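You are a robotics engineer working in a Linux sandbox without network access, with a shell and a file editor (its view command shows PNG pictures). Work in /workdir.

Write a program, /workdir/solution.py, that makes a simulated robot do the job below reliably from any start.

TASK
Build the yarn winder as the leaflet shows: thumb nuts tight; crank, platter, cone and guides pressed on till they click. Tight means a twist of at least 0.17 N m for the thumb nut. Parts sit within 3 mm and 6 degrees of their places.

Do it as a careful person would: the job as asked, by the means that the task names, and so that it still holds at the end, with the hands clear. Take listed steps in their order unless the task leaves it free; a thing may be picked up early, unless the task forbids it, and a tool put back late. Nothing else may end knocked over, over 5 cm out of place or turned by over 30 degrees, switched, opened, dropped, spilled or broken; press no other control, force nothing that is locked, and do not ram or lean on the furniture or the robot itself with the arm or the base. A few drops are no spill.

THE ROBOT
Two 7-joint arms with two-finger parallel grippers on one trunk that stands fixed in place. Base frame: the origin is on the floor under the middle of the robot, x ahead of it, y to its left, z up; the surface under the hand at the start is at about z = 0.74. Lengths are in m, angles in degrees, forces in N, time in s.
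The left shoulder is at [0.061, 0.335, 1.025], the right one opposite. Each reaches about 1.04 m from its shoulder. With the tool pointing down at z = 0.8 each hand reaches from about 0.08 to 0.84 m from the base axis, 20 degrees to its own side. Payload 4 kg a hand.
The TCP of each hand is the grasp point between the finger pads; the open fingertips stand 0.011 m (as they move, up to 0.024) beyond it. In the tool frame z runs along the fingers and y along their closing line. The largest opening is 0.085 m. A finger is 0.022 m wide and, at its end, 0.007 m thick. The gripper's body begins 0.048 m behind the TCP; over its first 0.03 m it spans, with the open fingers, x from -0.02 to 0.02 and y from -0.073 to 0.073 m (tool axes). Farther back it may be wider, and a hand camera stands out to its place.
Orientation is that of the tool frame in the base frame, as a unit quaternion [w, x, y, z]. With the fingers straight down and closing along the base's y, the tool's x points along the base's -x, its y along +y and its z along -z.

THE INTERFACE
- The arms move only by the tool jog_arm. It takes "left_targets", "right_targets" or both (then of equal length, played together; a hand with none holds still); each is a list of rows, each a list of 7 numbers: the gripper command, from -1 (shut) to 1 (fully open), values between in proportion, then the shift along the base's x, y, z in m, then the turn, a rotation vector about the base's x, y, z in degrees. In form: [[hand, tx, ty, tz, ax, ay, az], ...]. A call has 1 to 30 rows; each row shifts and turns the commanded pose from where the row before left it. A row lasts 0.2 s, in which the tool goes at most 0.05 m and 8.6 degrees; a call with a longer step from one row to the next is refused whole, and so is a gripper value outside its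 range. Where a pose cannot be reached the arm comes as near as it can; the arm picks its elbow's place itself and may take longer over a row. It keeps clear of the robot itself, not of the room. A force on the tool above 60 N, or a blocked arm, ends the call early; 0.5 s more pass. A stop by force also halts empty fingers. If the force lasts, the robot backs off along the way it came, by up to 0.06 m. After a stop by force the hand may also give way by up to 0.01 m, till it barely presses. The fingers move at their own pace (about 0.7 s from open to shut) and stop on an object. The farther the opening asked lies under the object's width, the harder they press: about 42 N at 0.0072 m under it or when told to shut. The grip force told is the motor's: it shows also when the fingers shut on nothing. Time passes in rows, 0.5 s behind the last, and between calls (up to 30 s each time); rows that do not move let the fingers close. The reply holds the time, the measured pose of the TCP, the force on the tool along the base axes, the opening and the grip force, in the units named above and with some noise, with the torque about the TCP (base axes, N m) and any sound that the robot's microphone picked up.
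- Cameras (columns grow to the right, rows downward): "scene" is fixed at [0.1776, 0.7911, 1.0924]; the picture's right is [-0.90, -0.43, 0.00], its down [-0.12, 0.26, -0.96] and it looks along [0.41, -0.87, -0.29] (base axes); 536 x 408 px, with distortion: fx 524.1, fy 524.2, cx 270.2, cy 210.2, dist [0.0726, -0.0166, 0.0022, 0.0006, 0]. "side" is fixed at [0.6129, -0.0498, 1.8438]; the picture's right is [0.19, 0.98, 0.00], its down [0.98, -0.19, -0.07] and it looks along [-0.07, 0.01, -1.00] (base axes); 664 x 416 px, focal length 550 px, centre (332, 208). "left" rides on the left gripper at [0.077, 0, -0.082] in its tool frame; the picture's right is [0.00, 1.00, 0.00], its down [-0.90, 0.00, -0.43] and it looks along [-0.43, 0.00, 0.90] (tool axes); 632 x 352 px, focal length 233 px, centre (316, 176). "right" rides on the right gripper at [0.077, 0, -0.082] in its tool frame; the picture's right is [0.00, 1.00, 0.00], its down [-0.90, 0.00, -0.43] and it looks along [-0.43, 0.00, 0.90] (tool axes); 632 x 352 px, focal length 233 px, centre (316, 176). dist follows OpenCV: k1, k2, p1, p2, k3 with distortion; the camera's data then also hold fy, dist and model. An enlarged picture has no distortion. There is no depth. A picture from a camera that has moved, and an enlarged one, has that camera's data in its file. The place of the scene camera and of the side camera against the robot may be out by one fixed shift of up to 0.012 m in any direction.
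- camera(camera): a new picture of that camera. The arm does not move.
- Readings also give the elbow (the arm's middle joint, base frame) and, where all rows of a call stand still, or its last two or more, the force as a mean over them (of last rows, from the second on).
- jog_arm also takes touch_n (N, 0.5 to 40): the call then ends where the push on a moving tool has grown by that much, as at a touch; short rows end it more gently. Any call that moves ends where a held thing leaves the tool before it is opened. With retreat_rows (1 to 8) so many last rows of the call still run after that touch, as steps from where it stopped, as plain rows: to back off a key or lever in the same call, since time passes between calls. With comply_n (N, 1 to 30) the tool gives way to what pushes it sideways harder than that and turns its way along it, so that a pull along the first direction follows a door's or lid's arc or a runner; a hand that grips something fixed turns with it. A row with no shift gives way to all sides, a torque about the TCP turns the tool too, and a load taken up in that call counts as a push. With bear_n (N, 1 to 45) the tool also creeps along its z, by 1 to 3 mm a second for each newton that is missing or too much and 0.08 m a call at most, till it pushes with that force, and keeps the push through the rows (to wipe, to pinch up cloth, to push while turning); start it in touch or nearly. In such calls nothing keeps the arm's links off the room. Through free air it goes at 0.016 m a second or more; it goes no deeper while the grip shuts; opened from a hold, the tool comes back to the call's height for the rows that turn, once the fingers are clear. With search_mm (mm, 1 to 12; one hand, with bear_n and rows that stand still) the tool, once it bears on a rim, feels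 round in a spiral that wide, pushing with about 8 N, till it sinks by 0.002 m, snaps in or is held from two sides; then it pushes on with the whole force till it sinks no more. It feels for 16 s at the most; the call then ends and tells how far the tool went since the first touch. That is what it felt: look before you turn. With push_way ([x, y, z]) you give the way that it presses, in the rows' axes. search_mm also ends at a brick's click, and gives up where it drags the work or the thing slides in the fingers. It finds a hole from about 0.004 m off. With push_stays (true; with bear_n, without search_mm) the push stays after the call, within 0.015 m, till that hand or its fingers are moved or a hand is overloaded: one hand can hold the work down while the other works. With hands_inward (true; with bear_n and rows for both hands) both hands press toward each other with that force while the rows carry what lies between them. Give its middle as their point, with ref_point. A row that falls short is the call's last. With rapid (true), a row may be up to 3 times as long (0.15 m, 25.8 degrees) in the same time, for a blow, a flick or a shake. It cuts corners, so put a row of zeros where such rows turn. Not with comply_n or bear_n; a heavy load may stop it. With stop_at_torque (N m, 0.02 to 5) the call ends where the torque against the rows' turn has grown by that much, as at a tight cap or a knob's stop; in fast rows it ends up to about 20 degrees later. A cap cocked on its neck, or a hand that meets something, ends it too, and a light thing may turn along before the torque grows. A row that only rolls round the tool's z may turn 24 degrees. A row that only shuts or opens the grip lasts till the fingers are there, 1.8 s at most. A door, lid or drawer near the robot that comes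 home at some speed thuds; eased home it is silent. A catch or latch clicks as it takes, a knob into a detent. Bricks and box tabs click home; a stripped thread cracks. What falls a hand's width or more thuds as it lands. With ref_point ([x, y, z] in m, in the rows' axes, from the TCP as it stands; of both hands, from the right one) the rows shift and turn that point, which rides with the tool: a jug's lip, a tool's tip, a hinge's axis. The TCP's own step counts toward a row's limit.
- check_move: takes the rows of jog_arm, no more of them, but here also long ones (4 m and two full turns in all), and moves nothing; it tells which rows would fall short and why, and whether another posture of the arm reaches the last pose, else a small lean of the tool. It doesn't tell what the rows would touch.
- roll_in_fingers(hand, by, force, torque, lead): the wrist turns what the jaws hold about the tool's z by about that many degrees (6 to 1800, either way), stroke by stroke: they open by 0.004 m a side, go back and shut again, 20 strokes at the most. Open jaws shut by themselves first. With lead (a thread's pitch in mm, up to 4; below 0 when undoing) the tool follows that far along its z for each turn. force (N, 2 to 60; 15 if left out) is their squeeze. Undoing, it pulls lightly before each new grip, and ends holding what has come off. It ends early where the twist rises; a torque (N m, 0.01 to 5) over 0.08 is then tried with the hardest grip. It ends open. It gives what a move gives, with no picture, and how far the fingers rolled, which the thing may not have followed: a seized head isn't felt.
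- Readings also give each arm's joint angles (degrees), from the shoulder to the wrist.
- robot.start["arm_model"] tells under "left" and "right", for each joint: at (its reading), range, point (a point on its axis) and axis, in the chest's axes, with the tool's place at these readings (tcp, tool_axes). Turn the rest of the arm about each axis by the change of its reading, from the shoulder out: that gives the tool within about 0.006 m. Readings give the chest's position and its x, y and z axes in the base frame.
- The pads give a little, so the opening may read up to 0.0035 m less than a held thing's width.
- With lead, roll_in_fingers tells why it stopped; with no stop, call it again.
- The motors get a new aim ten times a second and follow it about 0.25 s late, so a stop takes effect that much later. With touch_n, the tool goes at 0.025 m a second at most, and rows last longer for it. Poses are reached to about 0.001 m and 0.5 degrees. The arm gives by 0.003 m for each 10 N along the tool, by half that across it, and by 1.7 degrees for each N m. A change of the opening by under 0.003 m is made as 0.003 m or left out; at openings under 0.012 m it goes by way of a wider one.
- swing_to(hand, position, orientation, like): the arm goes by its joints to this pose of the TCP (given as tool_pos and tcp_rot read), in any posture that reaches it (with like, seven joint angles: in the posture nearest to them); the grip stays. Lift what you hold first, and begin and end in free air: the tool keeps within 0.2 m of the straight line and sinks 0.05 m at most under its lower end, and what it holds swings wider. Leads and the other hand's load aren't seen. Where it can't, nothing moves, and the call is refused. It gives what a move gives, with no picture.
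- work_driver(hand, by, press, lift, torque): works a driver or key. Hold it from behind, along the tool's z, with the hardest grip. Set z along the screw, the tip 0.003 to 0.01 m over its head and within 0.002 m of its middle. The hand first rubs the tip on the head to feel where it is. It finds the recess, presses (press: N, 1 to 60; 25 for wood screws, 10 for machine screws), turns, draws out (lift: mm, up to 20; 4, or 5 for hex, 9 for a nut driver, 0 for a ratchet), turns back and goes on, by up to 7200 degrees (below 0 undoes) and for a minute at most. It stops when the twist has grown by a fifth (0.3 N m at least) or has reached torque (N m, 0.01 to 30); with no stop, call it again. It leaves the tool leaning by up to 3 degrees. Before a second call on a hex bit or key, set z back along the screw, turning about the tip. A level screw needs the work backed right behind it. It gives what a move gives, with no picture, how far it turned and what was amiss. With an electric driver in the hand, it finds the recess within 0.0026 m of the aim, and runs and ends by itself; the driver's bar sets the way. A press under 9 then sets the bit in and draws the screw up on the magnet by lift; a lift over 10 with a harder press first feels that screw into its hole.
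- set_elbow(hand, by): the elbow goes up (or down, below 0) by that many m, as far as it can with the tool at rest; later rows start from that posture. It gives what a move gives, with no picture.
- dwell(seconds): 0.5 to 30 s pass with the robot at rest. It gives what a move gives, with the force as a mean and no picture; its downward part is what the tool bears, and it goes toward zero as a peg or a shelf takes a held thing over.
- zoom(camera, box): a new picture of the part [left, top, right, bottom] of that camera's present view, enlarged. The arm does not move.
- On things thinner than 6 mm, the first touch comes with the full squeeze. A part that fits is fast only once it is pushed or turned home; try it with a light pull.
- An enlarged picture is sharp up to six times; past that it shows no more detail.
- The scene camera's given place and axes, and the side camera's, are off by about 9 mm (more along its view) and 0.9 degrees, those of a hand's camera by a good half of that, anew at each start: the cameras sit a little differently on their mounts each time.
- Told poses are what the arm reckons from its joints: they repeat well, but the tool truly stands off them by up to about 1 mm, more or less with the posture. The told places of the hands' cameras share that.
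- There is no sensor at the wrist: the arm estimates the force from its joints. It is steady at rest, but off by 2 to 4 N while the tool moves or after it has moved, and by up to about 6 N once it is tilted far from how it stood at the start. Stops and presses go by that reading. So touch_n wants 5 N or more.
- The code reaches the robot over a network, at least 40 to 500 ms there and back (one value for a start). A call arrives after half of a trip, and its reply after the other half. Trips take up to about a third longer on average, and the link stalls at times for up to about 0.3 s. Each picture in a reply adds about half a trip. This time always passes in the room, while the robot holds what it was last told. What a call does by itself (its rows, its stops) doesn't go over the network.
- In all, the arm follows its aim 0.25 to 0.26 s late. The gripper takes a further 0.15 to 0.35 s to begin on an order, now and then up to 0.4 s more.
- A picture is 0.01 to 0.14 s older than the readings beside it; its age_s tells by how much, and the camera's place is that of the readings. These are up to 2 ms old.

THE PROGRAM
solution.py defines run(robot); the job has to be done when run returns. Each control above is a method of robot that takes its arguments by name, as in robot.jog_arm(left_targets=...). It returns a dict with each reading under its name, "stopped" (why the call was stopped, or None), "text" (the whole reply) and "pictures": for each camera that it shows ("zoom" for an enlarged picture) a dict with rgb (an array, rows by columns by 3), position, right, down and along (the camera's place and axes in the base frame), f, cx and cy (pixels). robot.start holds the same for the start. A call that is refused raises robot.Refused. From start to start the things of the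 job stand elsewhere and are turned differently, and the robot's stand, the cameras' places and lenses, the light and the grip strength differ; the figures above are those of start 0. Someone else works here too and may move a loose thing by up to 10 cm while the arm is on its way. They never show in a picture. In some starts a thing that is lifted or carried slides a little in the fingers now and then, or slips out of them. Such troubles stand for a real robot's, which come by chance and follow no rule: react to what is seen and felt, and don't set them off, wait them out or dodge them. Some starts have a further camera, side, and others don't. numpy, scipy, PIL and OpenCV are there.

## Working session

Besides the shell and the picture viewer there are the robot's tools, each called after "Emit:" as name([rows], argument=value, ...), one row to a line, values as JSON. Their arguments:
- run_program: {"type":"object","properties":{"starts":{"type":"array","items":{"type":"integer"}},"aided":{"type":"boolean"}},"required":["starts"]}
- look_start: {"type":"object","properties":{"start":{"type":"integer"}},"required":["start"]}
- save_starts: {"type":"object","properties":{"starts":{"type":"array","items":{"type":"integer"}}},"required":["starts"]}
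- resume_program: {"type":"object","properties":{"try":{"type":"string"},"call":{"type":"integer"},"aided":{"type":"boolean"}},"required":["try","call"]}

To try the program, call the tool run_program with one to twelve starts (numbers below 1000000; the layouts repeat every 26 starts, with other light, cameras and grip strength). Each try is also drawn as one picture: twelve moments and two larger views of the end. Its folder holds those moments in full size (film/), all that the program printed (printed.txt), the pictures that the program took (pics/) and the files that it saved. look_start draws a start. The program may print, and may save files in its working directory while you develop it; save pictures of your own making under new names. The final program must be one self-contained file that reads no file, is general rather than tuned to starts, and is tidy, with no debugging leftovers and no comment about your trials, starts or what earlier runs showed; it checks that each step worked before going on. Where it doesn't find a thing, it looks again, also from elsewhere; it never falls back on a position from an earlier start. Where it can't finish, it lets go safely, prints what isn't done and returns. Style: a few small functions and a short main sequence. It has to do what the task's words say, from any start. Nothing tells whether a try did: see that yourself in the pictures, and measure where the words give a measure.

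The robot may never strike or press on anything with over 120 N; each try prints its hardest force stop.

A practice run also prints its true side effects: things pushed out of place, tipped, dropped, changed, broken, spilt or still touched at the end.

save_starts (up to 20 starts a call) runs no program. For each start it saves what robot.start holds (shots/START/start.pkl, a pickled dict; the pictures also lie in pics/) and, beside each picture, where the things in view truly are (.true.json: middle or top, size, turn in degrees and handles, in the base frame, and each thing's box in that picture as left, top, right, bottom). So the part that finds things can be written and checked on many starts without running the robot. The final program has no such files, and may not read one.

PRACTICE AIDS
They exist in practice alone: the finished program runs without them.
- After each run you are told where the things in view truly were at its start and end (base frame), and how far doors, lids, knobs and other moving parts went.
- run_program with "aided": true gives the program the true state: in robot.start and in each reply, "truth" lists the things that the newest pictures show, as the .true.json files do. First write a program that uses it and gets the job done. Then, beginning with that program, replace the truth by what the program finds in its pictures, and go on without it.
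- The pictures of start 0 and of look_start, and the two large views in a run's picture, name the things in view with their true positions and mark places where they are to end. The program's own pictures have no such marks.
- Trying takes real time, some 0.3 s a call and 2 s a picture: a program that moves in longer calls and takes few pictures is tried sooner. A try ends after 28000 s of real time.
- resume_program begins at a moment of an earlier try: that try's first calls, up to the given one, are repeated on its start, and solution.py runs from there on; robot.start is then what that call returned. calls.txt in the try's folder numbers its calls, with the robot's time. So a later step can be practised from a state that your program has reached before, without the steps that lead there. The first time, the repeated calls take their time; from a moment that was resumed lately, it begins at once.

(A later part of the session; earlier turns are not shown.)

```bash
cd /workdir; cat src/65_plan.py src/70_bench.py
```

```text
# ---------------------------------------------------------------- choosing a hold

STAND_OFF = 0.05  # how far the hand stands back before and after a hold
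SPREAD = 13  # by how much (mm) the fingers open wider than what they take


@dataclass
class Hold:
    """A way to take a part: the tool's pose in the part's axes."""
    pose: np.ndarray
    width: float
    cost: float = 0

    @property
    def spread(self):
        return min(self.width + SPREAD, FULL_OPENING)


def backed(tool, distance=STAND_OFF):
    return tool @ frame(-distance * UP)


def raised(pose, height):
    return frame(height * UP) @ pose


@cache
def holds(part):
    """The holds that pinch a part along one of its grips and touch it nowhere else, the firmest first."""
    found, own = [], [Hull(solid) for solid in part.body]
    for rank, grip in enumerate(part.grips):
        tip = fingertip(grip.width)
        line = MM * np.array([(*grip.at, z) for z in np.arange(*grip.heights, 0.5)])
        leans = range(-grip.lean, grip.lean + 1, 10)
        for angle, lean, depth, offset in product(grip.spins, leans, (0, 1, 2, 4, 6, 9, 13), (0, -4, 4, -8, 8)):
            pose = frame(line.mean(0)) @ spin(angle) @ pitch(lean) @ DOWN @ place(offset, 0, depth - tip)
            x, _, z = apply(inv(pose), line).T / MM
            covered = np.sum((np.abs(x) < 10) & (z < tip - 1) & (z > tip - 36))
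            if covered >= 6 and clearance(apply(pose, hand_skin(grip.width + 5)), own, 2 * MM) > 1.5 * MM:
                slant = min(abs(lean) / 50, (lean / 50) ** 2) + (depth < 4) * abs(lean) / 60
                found.append(Hold(pose, grip.width, 0.6 * rank + slant + abs(offset) / 10 + 2 * max(1 - covered / min(len(line), 44), 0)))
    return sorted(found, key=lambda hold: hold.cost)


def room(tool, hold, obstacles):
    """The hand's clearance in a hold, and on its way there."""
    stages = ((0, hold.width), (0, hold.spread), (0.015, hold.spread), (0.03, hold.spread), (STAND_OFF, FULL_OPENING))
    least = 8 * MM
    for back, opening in stages:
        if least > 0:
            least = clearance(apply(backed(tool, back), hand_skin(opening)), obstacles, least)
    return least


def easiest(hand, options, hold, obstacles, limit=np.inf):
    """Of pairs of a cost and a part's pose, the one that the hand holds most easily, with its whole cost; under a limit."""
    if not options:
        return limit, None
    costs, poses = map(np.array, zip(*options))
    tools = poses @ hold.pose
    lean, skew = np.arccos(np.clip(-tools[:, 2, 2], -1, 1)) / (np.pi / 2), np.abs(tools[:, 2, 1])
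    costs = np.where((lean < 1.07) & (skew < 0.6), costs + lean ** 2 + skew ** 2, np.inf)
    if costs.min() < limit:
        costs += np.maximum(hand.strain(tools), hand.strain(raised(backed(tools), 0.03)))
    best = (limit, None)
    for k in np.argsort(costs):
        if costs[k] >= best[0]:
            break
        clear = room(tools[k], hold, obstacles) / MM
        cost = costs[k] + (8 - clear) / 8 + max(3 - clear, 0)
        if clear > 1.5 and cost < best[0]:
            best = (cost, poses[k])
    return best


def spun(part, pose):
    """The poses that look the same as this one, as options."""
    count = part.teeth or (24 if part.round else 1)
    return [(0, pose @ spin(360 * k / count)) for k in range(count)]


def failures(part, tool):
    """How often the fingers have failed to take the part from about this pose."""
    return sum(norm((tool - before)[:3, 3]) < 10 * MM and norm(tool - before) < 0.6 for _, before in part.misses)


def plan(part, goals, hands, obstacles):
    """The hand, the part's pose and the hold with which it is best taken to one of the goals; None if there is no way."""
    best, found = 30, None
    poses = [pose for _, pose in spun(part, raised(part.pose, np.clip(sunk(part, part.pose), 0, 2 * MM)))]
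    for hold, hand in product(holds(part), hands):
        limit = best - hold.cost
        if limit > 0:
            starts = [(3 * failures(part, pose @ hold.pose), pose) for pose in poses]
            taking, start = easiest(hand, starts, hold, obstacles, limit)
            putting, goal = easiest(hand, goals, hold, obstacles, limit - taking) if start is not None else (0, None)
            if goal is not None:
                best, found = hold.cost + taking + putting, (hand, start, hold)
    return found


def openness(point, obstacles):
    """How much room, up to 35 mm, is left round a part's place over this point of the board or table."""
    standing = [hull for hull in obstacles if hull.high[2] > BOARD_Z + MM]
    return clearance(np.append(point[:2], BOARD_Z) + lathe((35, 5), (15, 5)), standing, 0.035)


def stopovers(part, obstacles):
    """Poses on the two freest spots of the board in which a part can be left; the handier for the next hold, the cheaper."""
    standing = [hull for hull in obstacles if hull.high[2] > BOARD_Z + MM]
    rests, options = [(tilt(rest) / 25, rest) for rest in part.stands], []
    for side in (1, -1):
        spots = [np.array([x, side * y, BOARD_Z]) for y in (0.24, 0.21, 0.27, 0.3) for x in (0, -0.03, 0.03, -0.06, 0.06)]
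        spot = max(spots, key=lambda point: openness(point, obstacles))
        as_it_lies = pitch(tilt(part.pose)) if part.round else frame(-part.pose[:3, 3]) @ part.pose
        ways = rests + [(20, as_it_lies)] * bool(abs(abs(part.pose[1, 3]) - 0.25) > 0.06 or abs(part.pose[0, 3]) > 0.07)
        for (cost, rest), angle, half in product(ways, range(0, 360, 15), (90, 270) if part.round else (0,)):
            turn = spin(angle) @ rest @ spin(half)
            pose = frame(spot - np.append(apply(turn, part.middle)[:2], apply(turn, part.corners)[:, 2].min())) @ turn
            awkward = abs(wrapped(heading(turn[:, 2]) - 125 * side)) / 50 if tilt(rest) > 60 else 0
            if clearance(apply(pose, part.skin), standing) > 8 * MM:
                options += [(cost + awkward, pose), (cost + awkward + 3, raised(pose, 3 * MM))]
    return options


def upright(point, opening, angle):
    """The tool's pose with the fingers straight down and their tips at this point."""
    return frame(point + fingertip(opening) * MM * UP) @ spin(angle) @ DOWN


def slides(part, fixed, obstacles):
    """The level shifts that bring a part out into the open past the fixed obstacles, as options."""
    points, middle = apply(part.pose, part.skin), apply(part.pose, part.middle)
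    rubbing = min(clearance(points + MM * UP, fixed), 0) - 2.5 * MM
    for angle in range(0, 360, 15):
        for distance in np.arange(0.01, 0.25, 0.01):
            shift = apply(spin(angle), (distance, 0, 0))
            if clearance(points + shift + MM * UP, fixed) < rubbing:
                break
            if distance > 0.025 and openness(middle + shift, fixed) > 0 and abs((middle + shift)[0] + 0.03) < 0.2:
                yield distance / 0.05 + 3 * (openness(middle + shift, obstacles) < 0), shift
                break


def plan_shove(part, hands, fixed, obstacles):
    """The hand, the first pose of its shut fingers and the shift with which a part is best pushed free; None if none."""
    own, points = hulls([part]), hand_skin(0)
    middle, best, found = apply(part.pose, part.middle), 30, None
    for lift, aside, lean, turn, (cost, shift) in product((2, 6, 12, 18, 26), (0, 6, -6, 12, -12), (0, 12, 24), range(0, 360, 90),
                                                          slides(part, fixed, obstacles)):
        way, cost = spin(heading(shift)), cost + abs(aside) / 6 + lift / 10 + lean / 24
        if cost < best:
            tool = frame(middle + apply(way, (0, aside * MM, 0))) @ pitch(-lean) @ way @ upright(0, 0, turn)
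            tool = raised(tool, support(middle) + lift * MM - apply(tool, points)[:, 2].min())
            tools = [nudged(tool, apply(way, (-back, 0, 0))) for back in np.arange(part.radius + 0.03, 0, -3 * MM)]
            gaps = np.array([clearance(apply(tool, points), own, 5 * MM) for tool in tools])
            first = tools[np.argmax(gaps < 4 * MM) - 1]
            path = np.array([nudged(first, share * shift) for share in np.linspace(0, 1, 25)])
            hand = min(hands, key=lambda hand: hand.strain(path).max())
            cost += hand.strain(path).max() + 5 * (clearance(apply(first, points), obstacles) < MM)
            if cost < best and gaps.min() < -2 * MM and all(clearance(apply(tool, points), fixed) > MM for tool in path):
                best, found = cost, (hand, first, shift)
    return found


# ---------------------------------------------------------------- moving about and looking

class Bench:
    """The two hands and what is known of the parts."""

    def __init__(self, robot):
        self.hands = [Hand(robot, name) for name in ("left", "right")]
        self.parts = kit()
        self.working = self.hands[1]  # the hand that moved last; it is parked before the other one starts
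        self.leaflet = Hull(LEAFLET * (1, 1.4, 1))  # wider than it is, till it has been seen
        self.surveys = 0

    def others(self, but):
        return [part for part in self.parts if part.pose is not None and part is not but]

    def obstacles(self, but=None, loose=True):
        return FIXTURES + [self.leaflet] + hulls(part for part in self.others(but) if loose or part.done)

    def travel(self, hand, goal):
        """Rise as far as the way needs, swing over and come down at the goal."""
        if self.working is not hand:
            self.park()
        self.working = hand
        points = hand_skin(FULL_OPENING)
        if hand.load:
            points = np.vstack([hand_skin(hand.hold.width), apply(inv(hand.hold.pose), hand.load.skin)])
        obstacles, here = self.obstacles(but=hand.load), hand.pose
        drift = hand["joint angles"] * hand.signs - hand.posture(here)
        for level in min(here[2, 3], goal[2, 3]) + np.arange(0, 0.4, 0.01):
            start, end = hand.lifted(here, level), hand.lifted(goal, level)
            way = np.linspace(hand.posture(start) + drift, hand.posture(end), 25)
            if all(clearance(apply(hand.pose_at(angles), points), obstacles) > 0.02 for angles in way):
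                break
        else:
            raise Setback("no clear way was found")
        if level > here[2, 3]:
            hand.move(start)
        stops = np.linspace(way[0], way[-1], 2 + int(np.abs(way[-1] - way[0])[:6].max() / 45))
        for leg in zip(stops, stops[1:]):
            hand.swing(*leg)
        if norm(end - goal) > MM:
            hand.move(goal, stride=0.02)

    def park(self):
        hand = self.working
        self.travel(hand, hand.shoulder @ frame((0.3, 0.16 * hand.side, 0.05)) @ spin(180) @ DOWN)

    def look(self, hand, point, distance, roll, radius=None):
        """A view of a point from about this distance; with a radius, enlarged."""
        obstacles = self.obstacles()
        for back, lean, share in product((0, 0.05, 0.1), (12, 25, 38), (1, 0.5, 0)):
            pose = hand.aimed(np.array(point), distance + back, 180 + share * roll, lean)
            if hand.strain(pose) < 1.2 and clearance(apply(pose, hand_skin(FULL_OPENING)), obstacles) > 0.025:
                self.travel(hand, pose)
                hand.call("dwell", seconds=0.5)
                return hand.view(point, radius) if radius else hand.view()
        raise Setback("no place was found to look from")

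    def find_base(self):
        """Put the bench's axes on the base."""
        for (y, roll), hand in product(((0, -50), (0.15, 50), (-0.15, 0), (0.3, -30), (-0.3, 30)), self.hands):
            pose = spot_base(self.look(hand, (0, y, 0), 0.42, roll))
            if pose is not None:
                for each in self.hands:
                    each.bench = each.bench @ pose
                return
        raise Setback("the winder's base was not found")

    def calibrate(self, hand):
        return calibrate(hand, [self.look(hand, (0, 0, 0), *stop) for stop in ((0.3, -70), (0.27, 0), (0.3, 70))])

    def survey(self, hand):
        """Wide views of this hand's half of the bench, from other places each time."""
        x, turn = ((0.03, 0), (-0.06, -40), (0.09, 30))[self.surveys % 3]
        stops = ((0, 40),) * (self.surveys > 0) + ((0.15, 0), (0.33, 70), (0.42, 0))
        return [self.look(hand, (x, y * hand.side, 0), 0.34, (roll + turn) * hand.side) for y, roll in stops]

    def find_parts(self, views=()):
        """Look over the whole bench and find every loose part, those with a known place first."""
        views = list(views)
        for hand in sorted(self.hands, key=lambda hand: hand is not self.working):
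            views += self.survey(hand)
        if not self.surveys:
            self.leaflet = spot_leaflet(views)
        self.surveys += 1
        loose = [part for part in self.parts if not part.done]
        for part in sorted(loose, key=lambda part: part.pose is None):
            found = search(self, part, views, 0.45)
            part.pose = part.pose if found is None else found
        for first, twin in zip(loose, loose[1:]):
            if np.array_equal(first.corners, twin.corners):
                first.pose, twin.pose = sorted((first.pose, twin.pose),
                                               key=lambda pose: np.inf if pose is None else apart(first, pose, first.seat))

    def locate(self, part):
        """Measure a part's pose in two close views; where it isn't, look over the whole bench."""
        for _ in range(5):
            if part.pose is None:
                self.find_parts()
            if part.pose is not None:
                middle = apply(part.pose, part.middle)
                hand = self.hands[int(middle[1] < 0)]
                turn = (0, 35, -35)[len(part.misses) % 3]
                views = [self.look(hand, middle, 0.25, roll + turn, part.radius + 0.03) for roll in (-50, 50)]
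                found = search(self, part, views, 0.5)
                part.misses += [(part.pose, part.pose)] * 2 * (found is None)
                part.pose = found
            if part.pose is not None:
                return
        raise Failure(f"the {part.name} was not found")
```

```bash
cd /workdir; cat src/80_work.py src/90_main.py; cat dev/final.py
```

```text
# ---------------------------------------------------------------- taking and putting

HOVER = 8 * MM  # how far above its pin or hole a part waits for the last look
TOUCH = 8  # N


def close_look(hand, part, pose):
    return hand.view(apply(pose, part.middle), part.radius + 12 * MM)


def follow(part, guesses, view, slack):
    """Refine the guesses till the view bears one out. Returns the best, favouring those near the first; None if none is good."""
    best, found = 0, None
    for guess, turn in product(guesses, (0, 180 / part.teeth) if part.teeth else (0,)):
        pose = refine(part, guess @ spin(turn), [view], (4, 3, 2, 1.5, 1, 1), slack)
        score = agreement(part, pose, [view])
        merit = score - min(apart(part, guesses[0], pose) / 0.08, 0.15)
        if score > 0.6 - 0.02 * min(len(part.misses), 5) and merit > best:
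            best, found = merit, pose
        if best > 0.75:
            break
    note('follow', part.name, found, best)
    return found


def confirm(hand, part, pose):
    """Make sure by a close look that the part is about at this pose, and note where exactly.

    A part that leans or lies keeps its height and slope, which a single view judges badly.
    """
    leaning = tilt(pose) > 8
    slack = ((5, 5, 0.3), (0.3, 0.3, 5)) if leaning else (5, LEVEL if tilt(pose) < 1 else 5)
    shifts = sorted(product((0, -5, 5), (0, -5, 5), (0,) if leaning else (0, -4, 4)), key=norm)
    guesses = [nudged(pose, MM * np.array(shift)) for shift in shifts]
    note('confirm', pose)
    found = follow(part, guesses, close_look(hand, part, pose), slack)
    part.pose = pose if found is None else found
    if found is None:
        raise Setback(f"the {part.name} is not where it should be")


def gauge(hand):
    """Measure how the load sits in the fingers. Returns how far it had shifted."""
    part, before = hand.load, inv(hand.hold.pose)
    if not hand.holding:
        raise Setback(f"the {part.name} is not in the fingers")
    view = close_look(hand, part, hand.pose @ before)
    slips = sorted(product((0, -5, 5), (0, 5, -5, 10), (0, -5, 5, -10, 10)), key=norm)
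    note('gauge', before)
    found = follow(part, [view.tool @ place(x, 0, z) @ pitch(2 * turn) @ before for x, z, turn in slips], view, (5, 5))
    if found is None:
        raise Setback(f"the {part.name} does not sit in the fingers as it should")
    hand.hold = replace(hand.hold, pose=inv(found) @ view.tool)
    return apart(part, view.tool @ before, found)


def pinch(bench, part, hand, pose, hold):
    """Check from close by that the part lies at this pose, then close the fingers on it."""
    part.misses.append((pose, pose @ hold.pose))
    bench.travel(hand, backed(pose @ hold.pose))
    hand.move(pause=1)
    confirm(hand, part, pose)
    tool = part.pose @ hold.pose
    if room(tool, hold, bench.obstacles(but=part)) < -MM:
        raise Setback(f"the {part.name} needs another hold")
    hand.open_to(hold.spread)
    hand.move(backed(tool, 0.03), pause=1)
    if hand.jog(tool, stride=0.003, touch_n=TOUCH) and norm((hand.pose - tool)[:3, 3]) > 2.5 * MM:
        raise Setback(f"the fingers met something on their way to the {part.name}")
    hand.open_to(0)
    if abs(hand.opening - hold.width) > 6:
        hand.open_to(hold.spread)
        raise Setback(f"the fingers did not close on the {part.name}")
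    part.misses.clear()
    hand.load, hand.hold = part, replace(hold, pose=inv(part.pose) @ hand.pose)


def take(bench, part, hand, pose, hold):
    pinch(bench, part, hand, pose, hold)
    hand.move(raised(hand.pose, STAND_OFF), stride=0.01, pause=1)
    gauge(hand)


def carry(bench, hand, goals, height):
    """Bring the load to this height over the easiest of the goals, and return that goal."""
    goal = easiest(hand, goals, hand.hold, bench.obstacles(but=hand.load))[1]
    if goal is None:
        raise Setback(f"the {hand.load.name} cannot be put down as it is held")
    bench.travel(hand, raised(goal @ hand.hold.pose, height + 0.025))
    hand.move(raised(goal @ hand.hold.pose, height), stride=0.01, pause=2)
    return goal


def lower(hand, goal, height):
    """Feel the way down from this height over the goal. Returns how far above it the load stopped."""
    tool = goal @ hand.hold.pose
    hand.move(raised(tool, height), stride=0.003, pause=1)
    hand.jog(raised(tool, -3 * MM), stride=0.0015, touch_n=TOUCH)
    if not hand.holding:
        raise Setback(f"the {hand.load.name} is not in the fingers")
    note('short', (hand.pose - tool)[2, 3] / MM)
    return (hand.pose - tool)[2, 3]


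def let_go(hand):
    """Open the fingers and draw back."""
    hand.load.pose, hand.load = hand.pose @ inv(hand.hold.pose), None
    hand.open_to(hand.hold.spread)
    hand.move(backed(hand.pose), stride=0.015)
    hand.open_to(FULL_OPENING)


def set_down(bench, hand):
    """Leave the load on a free spot of the board or, failing that, where it was taken from."""
    part = hand.load
    goal = carry(bench, hand, stopovers(part, bench.obstacles(but=part)) + [(30, part.pose)], 0.02)
    lower(hand, goal, 0.02)
    let_go(hand)


def shove(bench, part):
    """Push a part that the fingers can't get round out into the open."""
    way = plan_shove(part, bench.hands, bench.obstacles(but=part, loose=False), bench.obstacles(but=part))
    if way is None:
        part.misses.append((part.pose, part.pose))
        raise Setback(f"the {part.name} can be neither taken nor pushed free")
    hand, first, shift = way
    note('shove', part.name, hand.name, first, shift)
    bench.travel(hand, raised(first, 0.09))
    hand.open_to(0)
    hand.jog(first, stride=0.004, touch_n=TOUCH)
    hand.jog(nudged(hand.pose, shift), stride=0.005, touch_n=20)
    part.pose = nudged(part.pose, (hand.pose - first)[:3, 3] * (1, 1, 0))
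    hand.move(nudged(hand.pose, -0.004 * shift / norm(shift)), raised(hand.pose, 0.09), stride=0.015)
    hand.open_to(FULL_OPENING)
    bench.find_parts()


def fetch(bench, part, goals):
    """Get the part into a hand that can put it at one of the goals, if need be by way of free spots."""
    for _ in range(4):
        obstacles = bench.obstacles(but=part)
        direct = plan(part, goals, bench.hands, obstacles)
        way = direct or plan(part, stopovers(part, obstacles), bench.hands, obstacles)
        if way is None:
            shove(bench, part)
        else:
            note('plan', part.name, 'direct' if direct else 'stopover', way[0].name, way[2].width, way[2].pose, way[2].cost)
            take(bench, part, *way)
            if direct:
                return way[0]
            set_down(bench, way[0])
        bench.locate(part)
    raise Setback(f"no hold was found for the {part.name}")


# ---------------------------------------------------------------- assembling

TORQUE = 0.3  # N m, with a margin over the 0.17 that counts as tight


def is_crank(part):
    return part.name == "crank"


def seats(bench, part):
    """The poses in which the part may go on, as options. A gear's teeth must fall between the idler's."""
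    idler = bench.parts[0]
    if part.teeth and part is not idler:
        toward = heading((part.seat - idler.pose)[:, 3])
        phase = (180 - idler.teeth * (toward - heading(idler.pose[:, 0]))) / part.teeth
        return spun(part, part.seat @ spin(toward + 180 - phase))
    if is_crank(part):
        return [(abs(angle) / 400, part.seat @ spin(angle)) for angle in range(-165, 181, 15)]
    return spun(part, part.seat)


def askew(part):
    """By how many degrees the part has to turn to point as in the leaflet."""
    return wrapped(heading(part.seat[:, 0]) - heading(part.pose[:, 0]))


def off_seat(part):
    """How far the part is from its seat, however the crank points."""
    return apart(part, part.pose, part.seat @ spin(-askew(part)) if is_crank(part) else part.seat)


def sight_base(hand):
    """Put the hand's bench axes on the base as it is seen from here, which takes out the arm's own error."""
    view = hand.view()
    base = refine(BASE, np.eye(4), [view], (6, 4, 3, 2, 1.5, 1), (2, 0.3))
    note('base', base, agreement(BASE, base, [view]))
    if agreement(BASE, base, [view]) > 0.6:
        hand.bench = hand.bench @ frame(base[:3, 3]) @ spin(heading(base[:, 0]))


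def probes(hand, goal):
    """Level shifts to try, the likeliest first. They go farthest along the camera's line of sight, which it judges worst."""
    sight = (goal - hand.pose @ hand.camera)[:3, 3]
    ahead = sight * (1, 1, 0) / norm(sight)
    lattice = [(i + j % 2 / 2, 0.87 * j, 0) for i, j in product(range(-6, 7), range(-2, 3))]
    shifts = apply(spin(heading(ahead)), 1.3 * MM * np.array(lattice))
    doubts = norm(shifts - 0.65 * np.outer(shifts @ ahead, ahead), axis=1)
    return shifts[np.argsort(doubts)[:np.sum(doubts < 2.9 * MM)]]


def insert(bench, hand, goals):
    """Put the load on its pin or into its hole. If it doesn't go on at once, try round about, and lastly in a spiral."""
    part = hand.load
    for _ in range(3):
        goal = carry(bench, hand, goals, part.lead_in + HOVER)
        if gauge(hand) < 4 * MM:
            break
    sight_base(hand)
    for shift in probes(hand, goal):
        aim = nudged(goal, shift)
        short = lower(hand, aim, part.lead_in + HOVER / 2)
        for _ in range(3 if part.teeth else 0):
            if part.play < short < 13 * MM:
                aim = aim @ spin(100 / part.teeth)
                short = lower(hand, aim, 13 * MM)
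        if short < part.play:
            return
        hand.move(raised(hand.pose, part.lead_in + HOVER / 2 - short), stride=0.003)
    lower(hand, goal, part.lead_in + HOVER / 2)
    hand.jog(pause=3, bear_n=TOUCH, search_mm=5, push_way=[0, 0, -1])
    note('spiral', hand.pose @ inv(hand.hold.pose))
    if (hand.pose @ inv(hand.hold.pose) - goal)[2, 3] > part.play:
        raise Setback(f"the {part.name} does not go on")


def press(hand):
    """Push straight down, harder each time, till a click is heard."""
    start = hand.pose
    for force, stride in ((20, 0.001), (32, 0.001), (40, 0.002)):
        if not hand.clicked:
            hand.jog(raised(start, -29 * stride), stride=stride, touch_n=force)
    return hand.clicked


def put_on(bench, part):
    """Fetch a part and leave it on its seat; with the fingers upright, one that clicks is pressed home at once."""
    goals = seats(bench, part)
    hand = fetch(bench, part, goals)
    hand.clicked = False
    insert(bench, hand, goals)
    if part.fastening == "snap" and not is_crank(part) and tilt(hand.pose @ DOWN) < 35:
        press(hand)
    part.fast = part.fastening == "snap" and hand.clicked
    let_go(hand)
    confirm(hand, part, part.pose)


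def reach_down(bench, point, opening):
    """Bring the fingertips to 10 mm over a point, where they have ease and room. Returns the hand and its pose at the point."""
    def cost(hand, tool):
        clear = clearance(apply(raised(tool, 0.01), hand_skin(opening)), obstacles)
        return hand.strain(raised(tool, 0.02)) + 0.5 * (hand is not bench.working) - 100 * clear

    obstacles, tools = bench.obstacles(), [upright(point, opening, angle) for angle in range(0, 360, 15)]
    hand, tool = min(product(bench.hands, tools), key=lambda pair: cost(*pair))
    bench.travel(hand, hand.lifted(tool, tool[2, 3] + STAND_OFF))
    hand.open_to(opening)
    hand.move(raised(tool, 0.01), stride=0.01, pause=1)
    return hand, tool


def tighten(bench, nut):
    """Run a thumb nut down its stud till it resists with the torque twice running."""
    point, opening, resisted = nut.seat[:3, 3] + 9.5 * MM * UP, nut.grips[0].width + 11, 0
    hand, _ = reach_down(bench, point + 6 * MM * UP, opening)
    for _ in range(8):
        hand.jog(upright(point, opening, heading(-hand.pose[:, 0])), stride=0.003, touch_n=TOUCH)
        stopped = hand.call("roll_in_fingers", hand=hand.name, by=1800, lead=1, torque=TORQUE)
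        resisted = resisted + 1 if "torque asked" in str(stopped) else 0
        hand.open_to(opening)
        if resisted == 2:
            break
    nut.fast = resisted == 2
    hand.move(raised(hand.pose, STAND_OFF), stride=0.015)
    hand.open_to(FULL_OPENING)


def swivel(bench, crank):
    """Take the crank by its hub as it sits on the shaft, turn it as the leaflet shows and press it home."""
    def way(hold):
        return np.array([nudged(crank.pose @ hold.pose, turn=angle * UP) for angle in np.linspace(0, askew(crank), 10)])

    hand, hubs = bench.working, [Hold(upright(8 * MM * UP, 24, angle), 24) for angle in (0, 180)]
    pinch(bench, crank, hand, crank.pose, min(hubs, key=lambda hold: hand.strain(way(hold)).max()))
    hand.clicked = False
    hand.move(*way(hand.hold)[1:], pause=2)
    crank.fast = press(hand)
    let_go(hand)


def click_home(bench, part):
    """Press a part that sits loosely on its seat with the shut fingertips."""
    top = part.corners[norm(part.corners[:, :2], axis=1) < 0.02, 2].max()
    hand, tool = reach_down(bench, apply(part.pose, top * UP), 0)
    hand.clicked = False
    hand.jog(raised(tool, -5 * MM), stride=0.0015, touch_n=TOUCH)
    part.fast = press(hand)
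    hand.move(raised(tool, 0.01), hand.lifted(tool, tool[2, 3] + STAND_OFF), stride=0.015)
    hand.open_to(FULL_OPENING)


def install(bench, part):
    """One attempt at a step of the leaflet, from wherever the part is."""
    bench.locate(part)
    if off_seat(part) > part.play + MM:
        put_on(bench, part)
    if off_seat(part) > part.play + 2 * MM:
        raise Setback(f"the {part.name} is not on its seat")
    if part.fastening and not part.fast:
        fasten = tighten if part.fastening == "thread" else swivel if is_crank(part) else click_home
        fasten(bench, part)
        confirm(bench.working, part, part.seat)
        if not part.fast or off_seat(part) > 4 * MM:
            raise Setback(f"the {part.name} is not fast")
    part.done = True


# ---------------------------------------------------------------- the job

def come_clear(bench):
    """Get the fingers empty, open and away from the work."""
    hand = bench.working
    if hand.holding:
        hand.jog(hand.lifted(hand.pose, hand.pose[2, 3] + 0.03), stride=0.01)
        with suppress(Setback):
            set_down(bench, hand)
    if hand.holding:
        hand.jog(raised(hand.pose, TABLE_Z - hand.pose[2, 3]), stride=0.005, touch_n=TOUCH)
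        let_go(hand)
    if hand.load:
        hand.load.pose, hand.load = None, None
    if hand.pose[2, 3] < 0.2:
        hand.jog(backed(hand.pose, 0.03), stride=0.01)
    hand.open_to(FULL_OPENING)


def persist(bench, step, *arguments):
    """Try a step till it works, coming clear after each setback."""
    for attempt in range(10):
        try:
            if attempt:
                come_clear(bench)
            return step(bench, *arguments)
        except Setback as setback:
            print(f"Setback: {setback}.")
    raise Failure("there were too many setbacks")


def get_bearings(bench):
    bench.find_base()
    bench.find_parts([view for hand in bench.hands for view in bench.calibrate(hand)])


def withdraw(bench):
    come_clear(bench)
    bench.park()


def run(robot):
    bench = Bench(robot)
    try:
        persist(bench, get_bearings)
        for part in bench.parts:
            persist(bench, install, part)
        print("The yarn winder is built.")
    except Failure as failure:
        print(f"Stopping, as {failure}. Not done:", ", ".join(part.name for part in bench.parts if not part.done))
    with suppress(Failure):
        persist(bench, withdraw)
"""build the final solution.py: the sources without their note() lines"""
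import glob,re,py_compile
s=''.join(open(f).read() for f in sorted(glob.glob('/workdir/src/*.py')))
s=''.join(l for l in s.splitlines(True) if not re.match(r'\s*note\(',l))
s=re.sub(r'\n*(# -{20,})',r'\n\n\n\1',s)
assert 'note(' not in s
open('/workdir/solution.py','w').write(s);py_compile.compile('/workdir/solution.py',doraise=True);print(len(s.splitlines()),'lines')
```

```bash
cd /workdir; for s in 45 46 47 13 22 2; do echo "== $s"; grep -c '# short' runs/030_start$s/log.txt; grep -n '# spiral\|Setback' runs/030_start$s/log.txt | cut -c1-200; cat runs/030_start$s/printed.txt | tail -8 | cut -c1-200; done
```

```text
== 45
13
ALL DONE
== 46
14
Setback: the left thumb nut is not where it should be.
Setback: the right thumb nut is not where it should be.
ALL DONE
== 47
19
Setback: the crank is not where it should be.
ALL DONE
== 13
11
ALL DONE
== 22
39
Setback: the gear plate is not on its seat.
Setback: the right arm  (right hand): the held thing left.
ALL DONE
== 2
15
Setback: the near yarn guide is not on its seat.
ALL DONE
```

```bash
cd /workdir; cat dev/harness.py dev/e4.py dev/off.py dev/replay.py; ls runs/030_start46 | head -20
```

```text
# ================= development harness (not part of the final program)
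import pickle, time, base64, traceback
KNOWN = ("time", "left_", "right_", "chest", "left joints", "right joints")
class Logged:
    def __init__(s, robot, n=0):
        s.robot, s.start, s.Refused, s.n, s.b = robot, robot.start, robot.Refused, n, None
        s.f = open('log.txt', 'w'); s.pics = {}; s.truth = None
    def log(s, *a):
        print(*a, file=s.f, flush=True)
    def __getattr__(s, name):
        def call(**k):
            s.n += 1
            hn = k.get('hand') or k.get('camera') or ('left' if 'left_targets' in k else 'right' if 'right_targets' in k else None)
            hn = hn or (s.b.working.name if s.b and s.b.working else 'left')
            desc = {a: (np.round(v, 2).tolist() if isinstance(v, (list, float)) else v) for a, v in k.items() if 'targets' not in a and a not in ('hand', 'camera', 'position', 'orientation', 'like')}
            rows = k.get(hn + '_targets')
            if rows: t = np.sum(rows, 0); desc['rows'] = f'{len(rows)} g{rows[-1][0]:.2f} {np.round(t[1:4]*1e3,1).tolist()} {np.round(t[4:],1).tolist()}'
            try: r = getattr(s.robot, name)(**k)
            except s.Refused as e:
                s.n -= 1
                s.log('   #', name, hn, desc, 'REFUSED', e, np.round(k.get('like', 0), 1).tolist(), [h['joint angles'] for h in s.b.hands]); raise
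            s.truth = r.get('truth', s.truth)
            if name in ('camera', 'zoom'):
                s.pics[s.n] = list(r['pictures'].values())[0]; s.log(s.n, name, hn[0]); return r
            h = [h for h in s.b.hands if h.name == hn][0]
            p = inv(h.bench) @ frame(r[hn + '_tool_pos'], Rotation.from_quat(np.roll(r[hn + '_tcp_rot'], -1)).as_rotvec(degrees=True))
            extra = [l for l in r['text'].split('\n') if not l.startswith(KNOWN) and l.strip()]
            keys = {a: v for a, v in r.items() if not a.startswith(KNOWN + ('stopped',)) and a not in ('text', 'pictures', 'stopped', 'truth')}
            s.log(s.n, f"{r['time']:.0f}s", name, hn[0], ' '.join(f'{a}={v}' for a, v in desc.items()), '->', np.round(p[:3, 3] * 1e3, 1).tolist(), f't{tilt(p@DOWN):.1f} h{heading(p[:,1]):.1f}',
                  'F', np.round(r[hn + '_ft_force'], 1).tolist(), 'T', np.round(r[hn + '_torque'], 2).tolist(), f"o{r[hn+'_opening']*1e3:.1f} g{r[hn+'_gripper_force']:.0f}", ' | '.join(extra).replace('the force on the tool changed by as much as was asked; the commanded pose now lies on the row\'s line, as far along as the tool got', 'TOUCH'), (list(keys) or '') if VERBOSE else '')
            return r
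        return call
VERBOSE = True
def fmt(p):
    return 'None' if p is None else f"{np.round(p[:3,3]*1e3,1).tolist()} z{np.round(np.degrees(np.arcsin(np.clip(p[:2,2],-1,1))),1).tolist()} t{tilt(p):.1f} h{heading(p[:,0]):.1f}"
def state(b):
    H = [dict({k: v for k, v in h.__dict__.items() if k not in ('robot', 'wide', 'load', 'hold', 'reading')}, reading={k: v for k, v in h.reading.items() if k not in ('pictures', 'text', 'truth', 'arm_model')},
              wide=dict(h.wide, rgb=h.wide['rgb'].shape), load=h.load and b.parts.index(h.load), hold=h.hold and dict(h.hold.__dict__)) for h in b.hands]
    return dict(H=H, V=b.surveys, L=(b.leaflet.low + b.leaflet.high)[1] / 2, P=[(p.pose, p.done, p.fast) for p in b.parts], W=b.hands.index(b.working), n=getattr(b.hands[0].robot, 'n', 0))
def restore(robot, S):
    b = Bench.__new__(Bench); b.parts = kit(); b.hands = []; b.surveys = S.get('V', 1); b.leaflet = Hull(LEAFLET + (0, S.get('L', 0), 0))
    for p, (pose, done, fast) in zip(b.parts, S['P']):
        p.pose, p.done, p.fast = pose, done, fast is True
    for d in S['H']:
        h = Hand.__new__(Hand); h.clicked = False; h.__dict__.update(d); h.robot = robot
        h.wide = dict(d['wide'], rgb=np.zeros(d['wide']['rgb'], np.uint8)); h.load = None if d['load'] is None else b.parts[d['load']]; h.hold = d['hold'] and Hold(**d['hold'])
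        b.hands.append(h)
    b.working = b.hands[S['W'] or 0]
    return b
STATES = {}
def checkpoint(b, name):
    R = b.hands[0].robot
    STATES[name] = pickle.loads(pickle.dumps(state(b))); R.log('== checkpoint', name, R.n)
    pickle.dump(STATES, open('states.pkl', 'wb'))
EMBED = None
LOG = None
def note(*a):
    if LOG: LOG.log('   #', *[fmt(x) if isinstance(x, np.ndarray) and x.shape == (4, 4) else np.round(x, 2) if isinstance(x, (float, np.ndarray, np.floating)) else x for x in a])
def harness(robot, body):
    global LOG
    S = EMBED and pickle.loads(base64.b64decode(EMBED))
    LOG = R = Logged(robot, S['n'] if S else 0)
    R.b = b = restore(R, S) if S else Bench(R)
    try: body(b)
    except Exception as e:
        R.log(traceback.format_exc()); print('FAILED', repr(e))
    finally:
        checkpoint(b, 'end')
        pickle.dump(R.pics, open('pics.pkl', 'wb'))
def traced(b, stop_on_failure=True):
    """the job of run(), with checkpoints"""
    tries=[0]
    def step(b,part):
        if tries[0]: checkpoint(b,f'setback {part.name} {tries[0]}')
        tries[0]+=1
        try: install(b,part)
        except Setback as s: note('SETBACK',s);raise Setback(str(s).replace('was stopped: stopped','')[:48]) from None
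    if not EMBED:
        persist(b,get_bearings);checkpoint(b,'surveyed')
    for part in b.parts:
        if part.done: continue
        tries[0]=0
        try: persist(b,step,part)
        except Failure as f:
            print('NOT DONE',part.name,f);note('FAILURE',f);break
        checkpoint(b,'placed '+part.name)
    else: print('ALL DONE')
    persist(b,withdraw)
def run(robot): harness(robot,traced)
"""offline helpers"""
import sys,pickle,time,json,glob,os
sys.path.insert(0,'/workdir')
src=''.join(open(f).read() for f in sorted(glob.glob('/workdir/src/*.py')))
exec(compile(src,'src','exec'),globals())
np.set_printoptions(precision=4,suppress=True,linewidth=160)
class Fake:
    def __init__(s,start): s.start=start
def load(run,i):
    d=pickle.load(open(f'/workdir/runs/{run}_start{i}/views.pkl','rb'))
    r=Fake(d['start']);return d,{n:Hand(r,n) for n in('left','right')}
def truth(i):
    out={}
    for f in glob.glob(f'/workdir/shots/{i%26}/**/*.true.json',recursive=True):
        t=json.load(open(f));t=t if isinstance(t,list) else t.get('things',t)
        for o in t: out[(o['name'],tuple(o['centre']))]=o
    return list(out.values())
def tbase(i):
    c=[o for o in truth(i) if o['name']=='winder base'][0]['centre'];return frame((c[0],c[1],0.766))
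def save(img,name='/tmp/a.png'): cv2.imwrite(name,np.clip(img,0,255).astype(np.uint8)[...,::-1])
def mont(imgs,cols):
    imgs=list(imgs)+[np.zeros_like(imgs[0])]*(-len(imgs)%cols)
    return np.vstack([np.hstack(imgs[k:k+cols]) for k in range(0,len(imgs),cols)])
def draw(v,items,s=1,fine=True):
    img=cv2.resize(np.clip(v.rgb,0,255).astype(np.uint8),None,fx=s,fy=s,interpolation=cv2.INTER_CUBIC)
    for part,pose in items:
        p,n=outline(v,part,pose,fine)
        for u in v.project(p): cv2.circle(img,tuple(int(k) for k in np.round((u+.5)*s-.5)),0,(0,255,0),-1)
    return img
def calibrated(run,i):
    d,H=load(run,i);V=[]
    for n,h in H.items():
        h.bench=nudged(tbase(i),(0.004,-0.004,0.002))
        V+=calibrate(h,[View(d[n+'cal'][k],h,85) for k in (1,2,3)]);V+=[View(p,h,85) for p in d[n+'sur']]
    return H,V
def close(run,i):
    d=pickle.load(open(f'/workdir/runs/{run}_start{i}/views.pkl','rb'))
    H={n:Hand(Fake(d['start']),n) for n in('left','right')}
    for n,h in H.items(): h.bench,h.mount,h.gain=d['cal'][n]
    V={k:[View(p,H[n],85) for n,p in d[k]] for k in d if k in d['poses'] or k=='survey'}
    return d,H,V
exec(open('/workdir/dev/harness.py').read())
def logged(run):
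    """states and pictures of a run; view(n) uses the calibration of the next checkpoint"""
    S=pickle.load(open(f'/workdir/runs/{run}/states.pkl','rb'));P=pickle.load(open(f'/workdir/runs/{run}/pics.pkl','rb'))
    L={int(l.split()[0]):l for l in open(f'/workdir/runs/{run}/log.txt') if l[0].isdigit()}
    def view(n):
        st=min([s for s in S.values() if s['n']>=n],key=lambda s:s['n']);b=restore(Fake(None),st)
        h=b.hands[L[n].split()[2]=='r'];m=n
        while ' g' not in L[m] or '->' not in L[m]: m-=1
        import re;o=float(re.search(r' o([\d.]+) g',L[m]).group(1))
        return View(P[n],h,o)
    return S,P,view
K={p.name:p for p in kit()}
def case(name):
    d=pickle.load(open(f'/workdir/dev/set/{name}.pkl','rb'));b=restore(Fake(None),d['state'])
    V=[View(p,b.hands[h=='r'],85) for h,p in d['pics']];Z=[View(p,b.hands[h=='r'],85) for h,p in d.get('zooms',[])]
    if 'L' not in d['state']: b.leaflet=spot_leaflet(V)
    return d,b,V,Z
def PZ(xyz,zx,zy,t):
    z=np.array([np.sin(np.radians(zx)),np.sin(np.radians(zy)),np.cos(np.radians(t))]);return frame(MM*np.array(xyz))@spin(heading(z))@pitch(t)
"""rebuild a plain run's calibration from its saved pictures"""
exec(open('/workdir/dev/off.py').read())
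def pic(run,name):
    d=json.load(open(f'/workdir/runs/{run}/pics/{name}.json'));d={k:np.array(v) if isinstance(v,list) else v for k,v in d.items()}
    d['rgb']=cv2.imread(f'/workdir/runs/{run}/pics/{name}.png')[...,::-1].copy();return d
def names(run): return sorted(os.path.basename(f)[:-4] for f in glob.glob(f'/workdir/runs/{run}/pics/*.png') if not os.path.basename(f).startswith('000'))
def replay(run):
    i=int(run.split('start')[1]);f=f'/tmp/replay_{run}.pkl'
    if os.path.exists(f): return restore(Fake(None),pickle.load(open(f,'rb')))
    start=pickle.load(open(f'/workdir/shots/{i%26}/start.pkl','rb'))
    b=Bench(Fake(start));N=names(run)
    for k,h in enumerate(b.hands):
        h.bench=nudged(tbase(i),(0.003,-0.003,0.002))
        V=calibrate(h,[View(pic(run,n),h,85) for n in N[1+3*k:4+3*k]])
    pickle.dump(state(b),open(f,'wb'));return b
calls.txt
film
film.png
log.txt
pics
pics.pkl
printed.txt
solution.py
states.pkl
```

```bash
cd /workdir; grep -n -B14 -A3 'SETBACK' runs/030_start46/log.txt | cut -c1-230
```

```text
235-159 317s swing_to r  -> [-227.3, -450.3, 308.9] t0.3 h-90.1 F [1.0, 0.6, 1.9] T [0.07, 0.03, 0.12] o85.3 g0  
236-160 320s swing_to l  -> [32.1, 443.9, 138.7] t12.0 h-132.4 F [0.0, -0.1, 0.3] T [0.08, -0.03, 0.0] o85.3 g0  
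237-161 321s dwell l seconds=0.5 -> [32.1, 444.1, 139.1] t12.0 h-132.4 F [-0.1, -0.1, 0.3] T [0.08, -0.04, 0.01] o85.3 g0  
238-162 zoom l
239-163 327s swing_to l  -> [35.0, 430.0, 138.7] t12.1 h-34.0 F [-0.2, 0.9, 0.1] T [-0.07, -0.15, 0.14] o85.3 g0  
240-164 328s dwell l seconds=0.5 -> [35.0, 430.0, 138.6] t12.1 h-34.0 F [-0.1, 0.8, 0.1] T [-0.05, -0.14, 0.15] o85.3 g0  
241-165 zoom l
242-   # search left thumb nut [72.5, 440.7, -25.1] z[-1.8, 16.5] t16.6 h11.2 hint 0.88
243-   # plan left thumb nut direct left 24.5 [-0.0, -0.0, 31.3] z[0.0, 0.0] t180.0 h-90.0 1.0
244-166 336s swing_to l  -> [70.2, 463.4, 53.8] t16.4 h-17.6 F [0.7, -0.5, 0.0] T [0.03, 0.04, 0.13] o85.3 g0  
245-167 336s jog_arm l rows=1 g1.00 [0.0, 0.0, 0.0] [0.0, 0.0, 0.0] -> [70.2, 463.5, 54.1] t16.3 h-17.6 F [0.6, -0.6, -0.2] T [0.02, 0.03, 0.11] o85.3 g0  
246-   # confirm [72.5, 440.7, -24.0] z[-1.8, 16.5] t16.6 h162.4
247-168 zoom l
248-   # follow left thumb nut None 0
249:   # SETBACK the left thumb nut is not where it should be
250-169 338s jog_arm l rows=4 g1.00 [-0.6, 8.2, 29.0] [0.2, 0.2, 0.0] -> [69.0, 472.0, 83.0] t16.3 h-17.6 F [0.5, 0.1, 0.1] T [-0.09, 0.01, 0.06] o85.3 g0  
251-170 339s jog_arm l rows=2 g1.00 [0.0, 0.0, 0.0] [0.0, 0.0, 0.0] -> [69.3, 471.6, 82.9] t16.3 h-17.6 F [0.6, 0.0, 0.1] T [-0.07, 0.02, 0.06] o85.3 g0  
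252-== checkpoint setback left thumb nut 1 170
--
421-293 zoom l
422-   # gauge [-10.3, 0.4, 36.9] z[29.5, -0.9] t150.5 h-90.2
423-   # follow right thumb nut [-0.8, -115.0, 49.7] z[2.4, 3.1] t4.0 h9.9 0.74
424-294 camera l
425-   # base [0.2, -0.3, -0.3] z[-0.0, -0.0] t0.0 h-0.0 1.0
426-295 811s jog_arm l rows=3 g-1.00 [-1.5, -1.9, -3.9] [3.4, -2.2, 5.3] -> [-4.6, -106.5, 83.1] t27.2 h-159.7 F [0.8, -1.3, -0.4] T [0.05, 0.12, 0.12] o24.7 g51  
427-296 815s jog_arm l touch_n=8 rows=15 g-1.00 [0.0, 0.0, -21.0] [0.0, 0.0, 0.0] -> [-4.1, -106.9, 72.2] t27.4 h-159.7 F [0.6, -0.6, 0.4] T [0.22, 0.14, 0.13] o24.7 g51 stopped in row 14 (left hand): TOUCH 
428-   # short 6.7
429-297 816s jog_arm l rows=2 g-0.12 [0.0, 0.0, 0.0] [0.0, 0.0, 0.0] -> [-4.0, -107.0, 72.2] t27.3 h-159.7 F [1.5, -1.4, -1.0] T [0.17, 0.14, 0.13] o37.7 g0  
430-298 818s jog_arm l rows=4 g-0.12 [-10.5, 20.2, 44.4] [-0.2, 0.6, 0.0] -> [-14.9, -86.2, 117.1] t27.4 h-159.7 F [0.8, -0.5, -0.4] T [0.1, 0.21, 0.12] o37.7 g0  
431-299 819s jog_arm l rows=2 g1.00 [0.0, 0.0, 0.0] [0.0, 0.0, 0.0] -> [-15.3, -86.4, 116.7] t27.0 h-159.7 F [0.6, -0.8, -0.9] T [0.03, 0.09, 0.1] o85.3 g0  
432-   # confirm [0.5, -114.1, 34.7] z[-0.4, -0.0] t0.4 h14.9
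433-300 zoom l
434-   # follow right thumb nut None 0
435:   # SETBACK the right thumb nut is not where it should be
436-301 822s jog_arm l rows=4 g1.00 [-6.7, 12.5, 26.8] [0.0, 0.4, -0.0] -> [-22.0, -74.6, 143.8] t26.8 h-159.6 F [0.6, -1.6, -1.8] T [0.11, -0.05, 0.16] o85.3 g0  
437-302 822s jog_arm l rows=2 g1.00 [0.0, 0.0, 0.0] [0.0, 0.0, 0.0] -> [-22.1, -74.6, 142.9] t26.8 h-159.6 F [0.4, -1.4, -1.8] T [0.09, -0.13, 0.23] o85.3 g0  
438-== checkpoint setback right thumb nut 1 302
```

```bash
cd /workdir; grep -n '#\|==' runs/030_start22/log.txt | cut -c1-200 | sed -n 30,130p
```

```text
90:   # follow idler gear [179.2, 425.7, 33.6] z[0.1, 1.5] t1.5 h110.3 0.87
94:   # gauge [-2.5, 0.5, 37.3] z[10.5, -1.4] t169.4 h-91.2
95:   # follow idler gear [-0.5, -2.5, 27.9] z[0.1, 0.4] t0.5 h51.7 0.9
97:   # base [0.2, -0.1, -0.0] z[-0.0, -0.1] t0.1 h0.0 0.98
100:   # short -0.15
104:   # confirm [0.5, -2.7, 1.9] z[-0.3, 0.1] t0.3 h51.7
106:   # follow idler gear [0.6, -3.1, 1.7] z[-0.3, 0.1] t0.3 h51.8 0.82
107:== checkpoint placed idler gear 70
114:   # search small gear [-112.5, 249.7, -16.1] z[-0.1, -0.1] t0.1 h0.4 hint 0.86
115:   # plan small gear direct left 14 [-0.0, -0.0, 49.7] z[0.0, 0.0] t180.0 h-90.0 0.0
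118:   # confirm [-112.5, 249.7, -16.0] z[-0.1, -0.1] t0.1 h90.4
120:   # follow small gear [-112.9, 249.9, -16.7] z[-0.1, -0.1] t0.1 h90.4 0.96
127:   # gauge [-0.1, -0.0, 50.1] z[0.3, 0.1] t179.7 h-90.0
128:   # follow small gear [-112.3, 249.8, 34.7] z[-0.1, -0.2] t0.2 h90.4 0.91
134:   # gauge [0.6, 0.0, 49.4] z[0.2, 0.2] t179.7 h-90.0
135:   # follow small gear [-0.4, 37.3, 28.1] z[0.0, 0.1] t0.1 h61.6 0.88
137:   # base [-0.1, -0.2, 0.3] z[0.0, -0.1] t0.1 h0.0 0.94
140:   # short -0.54
144:   # confirm [0.5, 37.0, 1.5] z[-0.1, -0.0] t0.1 h61.5
146:   # follow small gear [0.5, 37.1, 1.1] z[-0.1, -0.0] t0.1 h61.6 0.92
147:== checkpoint placed small gear 97
156:   # search large gear [-120.5, -305.3, -17.9] z[-13.1, 0.3] t13.1 h-161.5 hint 0.83
157:   # plan large gear direct right 14 [-0.0, -2.6, 49.5] z[0.0, 10.0] t170.0 h-90.0 0.04
160:   # confirm [-120.5, -305.3, -17.3] z[-13.1, 0.3] t13.1 h92.9
162:   # follow large gear [-120.4, -305.1, -17.8] z[-13.3, 0.2] t13.3 h92.9 0.93
169:   # gauge [6.0, 0.2, 49.2] z[-9.8, 0.1] t170.2 h-89.9
170:   # follow large gear [-120.6, -304.3, 31.8] z[-13.8, 0.3] t13.8 h92.6 0.94
177:   # gauge [5.5, -0.0, 49.7] z[-10.3, -0.1] t169.7 h-89.6
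178:   # follow large gear [-0.1, -60.1, 28.1] z[0.1, 0.1] t0.1 h-166.4 0.9
180:   # base [0.2, -0.2, -0.4] z[0.0, 0.1] t0.1 h-0.0 0.97
183:   # short -0.31
187:   # confirm [0.2, -59.7, 1.7] z[0.0, 0.1] t0.1 h-166.4
189:   # follow large gear [-0.1, -60.1, 1.8] z[0.0, 0.1] t0.1 h-166.4 0.91
190:== checkpoint placed large gear 127
197:   # search gear plate [134.7, -7.4, -3.7] z[0.0, -0.0] t0.0 h-0.0 hint 1.06
198:   # plan gear plate direct left 40 [0.0, 8.6, 19.2] z[-0.0, -40.0] t140.0 h90.0 1.04
204:   # confirm [134.7, -7.4, -3.7] z[0.0, -0.0] t0.0 h-0.0
206:   # follow gear plate [135.0, -11.1, -5.1] z[0.0, 0.0] t0.0 h-0.1 0.94
213:   # gauge [5.4, 0.5, 20.9] z[-39.8, 0.0] t140.2 h89.9
214:   # follow gear plate [134.2, -11.5, 45.5] z[0.1, 0.1] t0.1 h-0.3 0.94
219:   # gauge [4.3, 0.0, 21.2] z[-39.7, 0.1] t140.3 h90.0
220:   # follow gear plate [-0.3, -18.7, 60.0] z[0.1, 0.1] t0.1 h-0.2 0.96
222:   # base [-0.5, 0.0, 0.2] z[0.0, -0.0] t0.0 h-0.0 0.06
225:   # short 29.37
229:   # short 29.37
233:   # short 29.07
237:   # short 28.97
241:   # short 29.47
245:   # short 29.47
249:   # short 29.07
253:   # short 29.07
257:   # short 29.17
261:   # short 29.27
265:   # short 28.97
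269:   # short 29.07
273:   # short 28.97
277:   # short 27.67
281:   # short 29.17
285:   # short 28.97
289:   # short 28.57
293:   # short 29.07
297:   # short 24.57
301:   # short 28.97
305:   # short 29.17
309:   # short 29.17
313:   # short 28.77
317:   # short 29.17
321:   # short 28.97
325:   # short 28.87
329:   # short -0.33
333:   # confirm [0.7, -22.8, 21.6] z[0.1, -0.2] t0.2 h-0.1
335:   # follow gear plate [0.9, -22.7, 21.4] z[0.1, -0.2] t0.2 h-0.2 0.92
336:   # SETBACK the gear plate is not on its seat
339:== checkpoint setback gear plate 1 236
349:   # scan 12001 5
350:   # search gear plate [0.7, -17.5, 21.3] z[-0.0, 0.0] t0.0 h-0.2 stands 0.94
351:== checkpoint placed gear plate 245
360:   # search left thumb nut [55.1, 222.3, -16.2] z[-0.0, 0.0] t0.0 h2.5 hint 0.86
361:   # plan left thumb nut direct left 24.5 [-0.0, -0.0, 30.3] z[0.0, 0.0] t180.0 h-90.0 0.8
364:   # confirm [55.1, 222.3, -16.0] z[-0.0, 0.0] t0.0 h77.5
366:   # follow left thumb nut [55.1, 222.2, -16.1] z[0.0, -0.0] t0.0 h75.0 0.92
373:   # gauge [0.3, -0.3, 30.3] z[-0.1, 0.2] t179.8 h-90.3
374:   # follow left thumb nut [53.9, 222.2, 33.7] z[1.0, -0.1] t1.0 h72.6 0.97
378:   # gauge [-0.3, 0.1, 30.7] z[0.8, 0.0] t179.2 h-87.8
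379:   # follow left thumb nut [-0.1, 78.9, 50.2] z[-0.2, -0.1] t0.3 h44.4 0.95
381:   # base [0.5, 0.0, -0.1] z[-0.0, -0.1] t0.1 h-0.0 0.94
384:   # short 5.96
388:   # confirm [-0.5, 78.2, 34.0] z[-0.1, -0.2] t0.2 h44.7
390:   # follow left thumb nut [-0.2, 78.1, 34.5] z[-0.0, -0.2] t0.2 h46.2 0.92
408:   # confirm [0.0, 78.0, 28.0] z[0.0, 0.0] t0.0 h0.0
410:   # follow left thumb nut [-0.4, 78.3, 28.7] z[-0.0, -0.0] t0.0 h-0.5 0.86
411:== checkpoint placed left thumb nut 290
420:   # search right thumb nut [10.2, -415.7, -15.9] z[-0.0, 0.0] t0.0 h14.0 hint 0.87
421:   # plan right thumb nut direct right 24.5 [-0.0, -0.0, 30.3] z[0.0, 0.0] t180.0 h-90.0 0.8
424:   # confirm [10.2, -415.7, -15.9] z[-0.0, 0.0] t0.0 h89.0
426:   # follow right thumb nut [10.4, -415.7, -15.5] z[0.0, 0.0] t0.0 h85.2 0.91
433:   # gauge [0.3, -0.5, 30.6] z[0.2, -0.0] t179.8 h-90.1
434:   # follow right thumb nut [8.9, -415.9, 34.3] z[1.0, -0.2] t1.0 h84.7 0.93
436:   # SETBACK the right arm was stopped: stopped (right hand): the held thing left the tool; the commanded pose is now the measured one
439:== checkpoint setback right thumb nut 1 310
466:   # search crank [-2.0, -271.8, -3.3] z[-0.5, 89.5] t90.3 h-179.5 hint 0.86
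```

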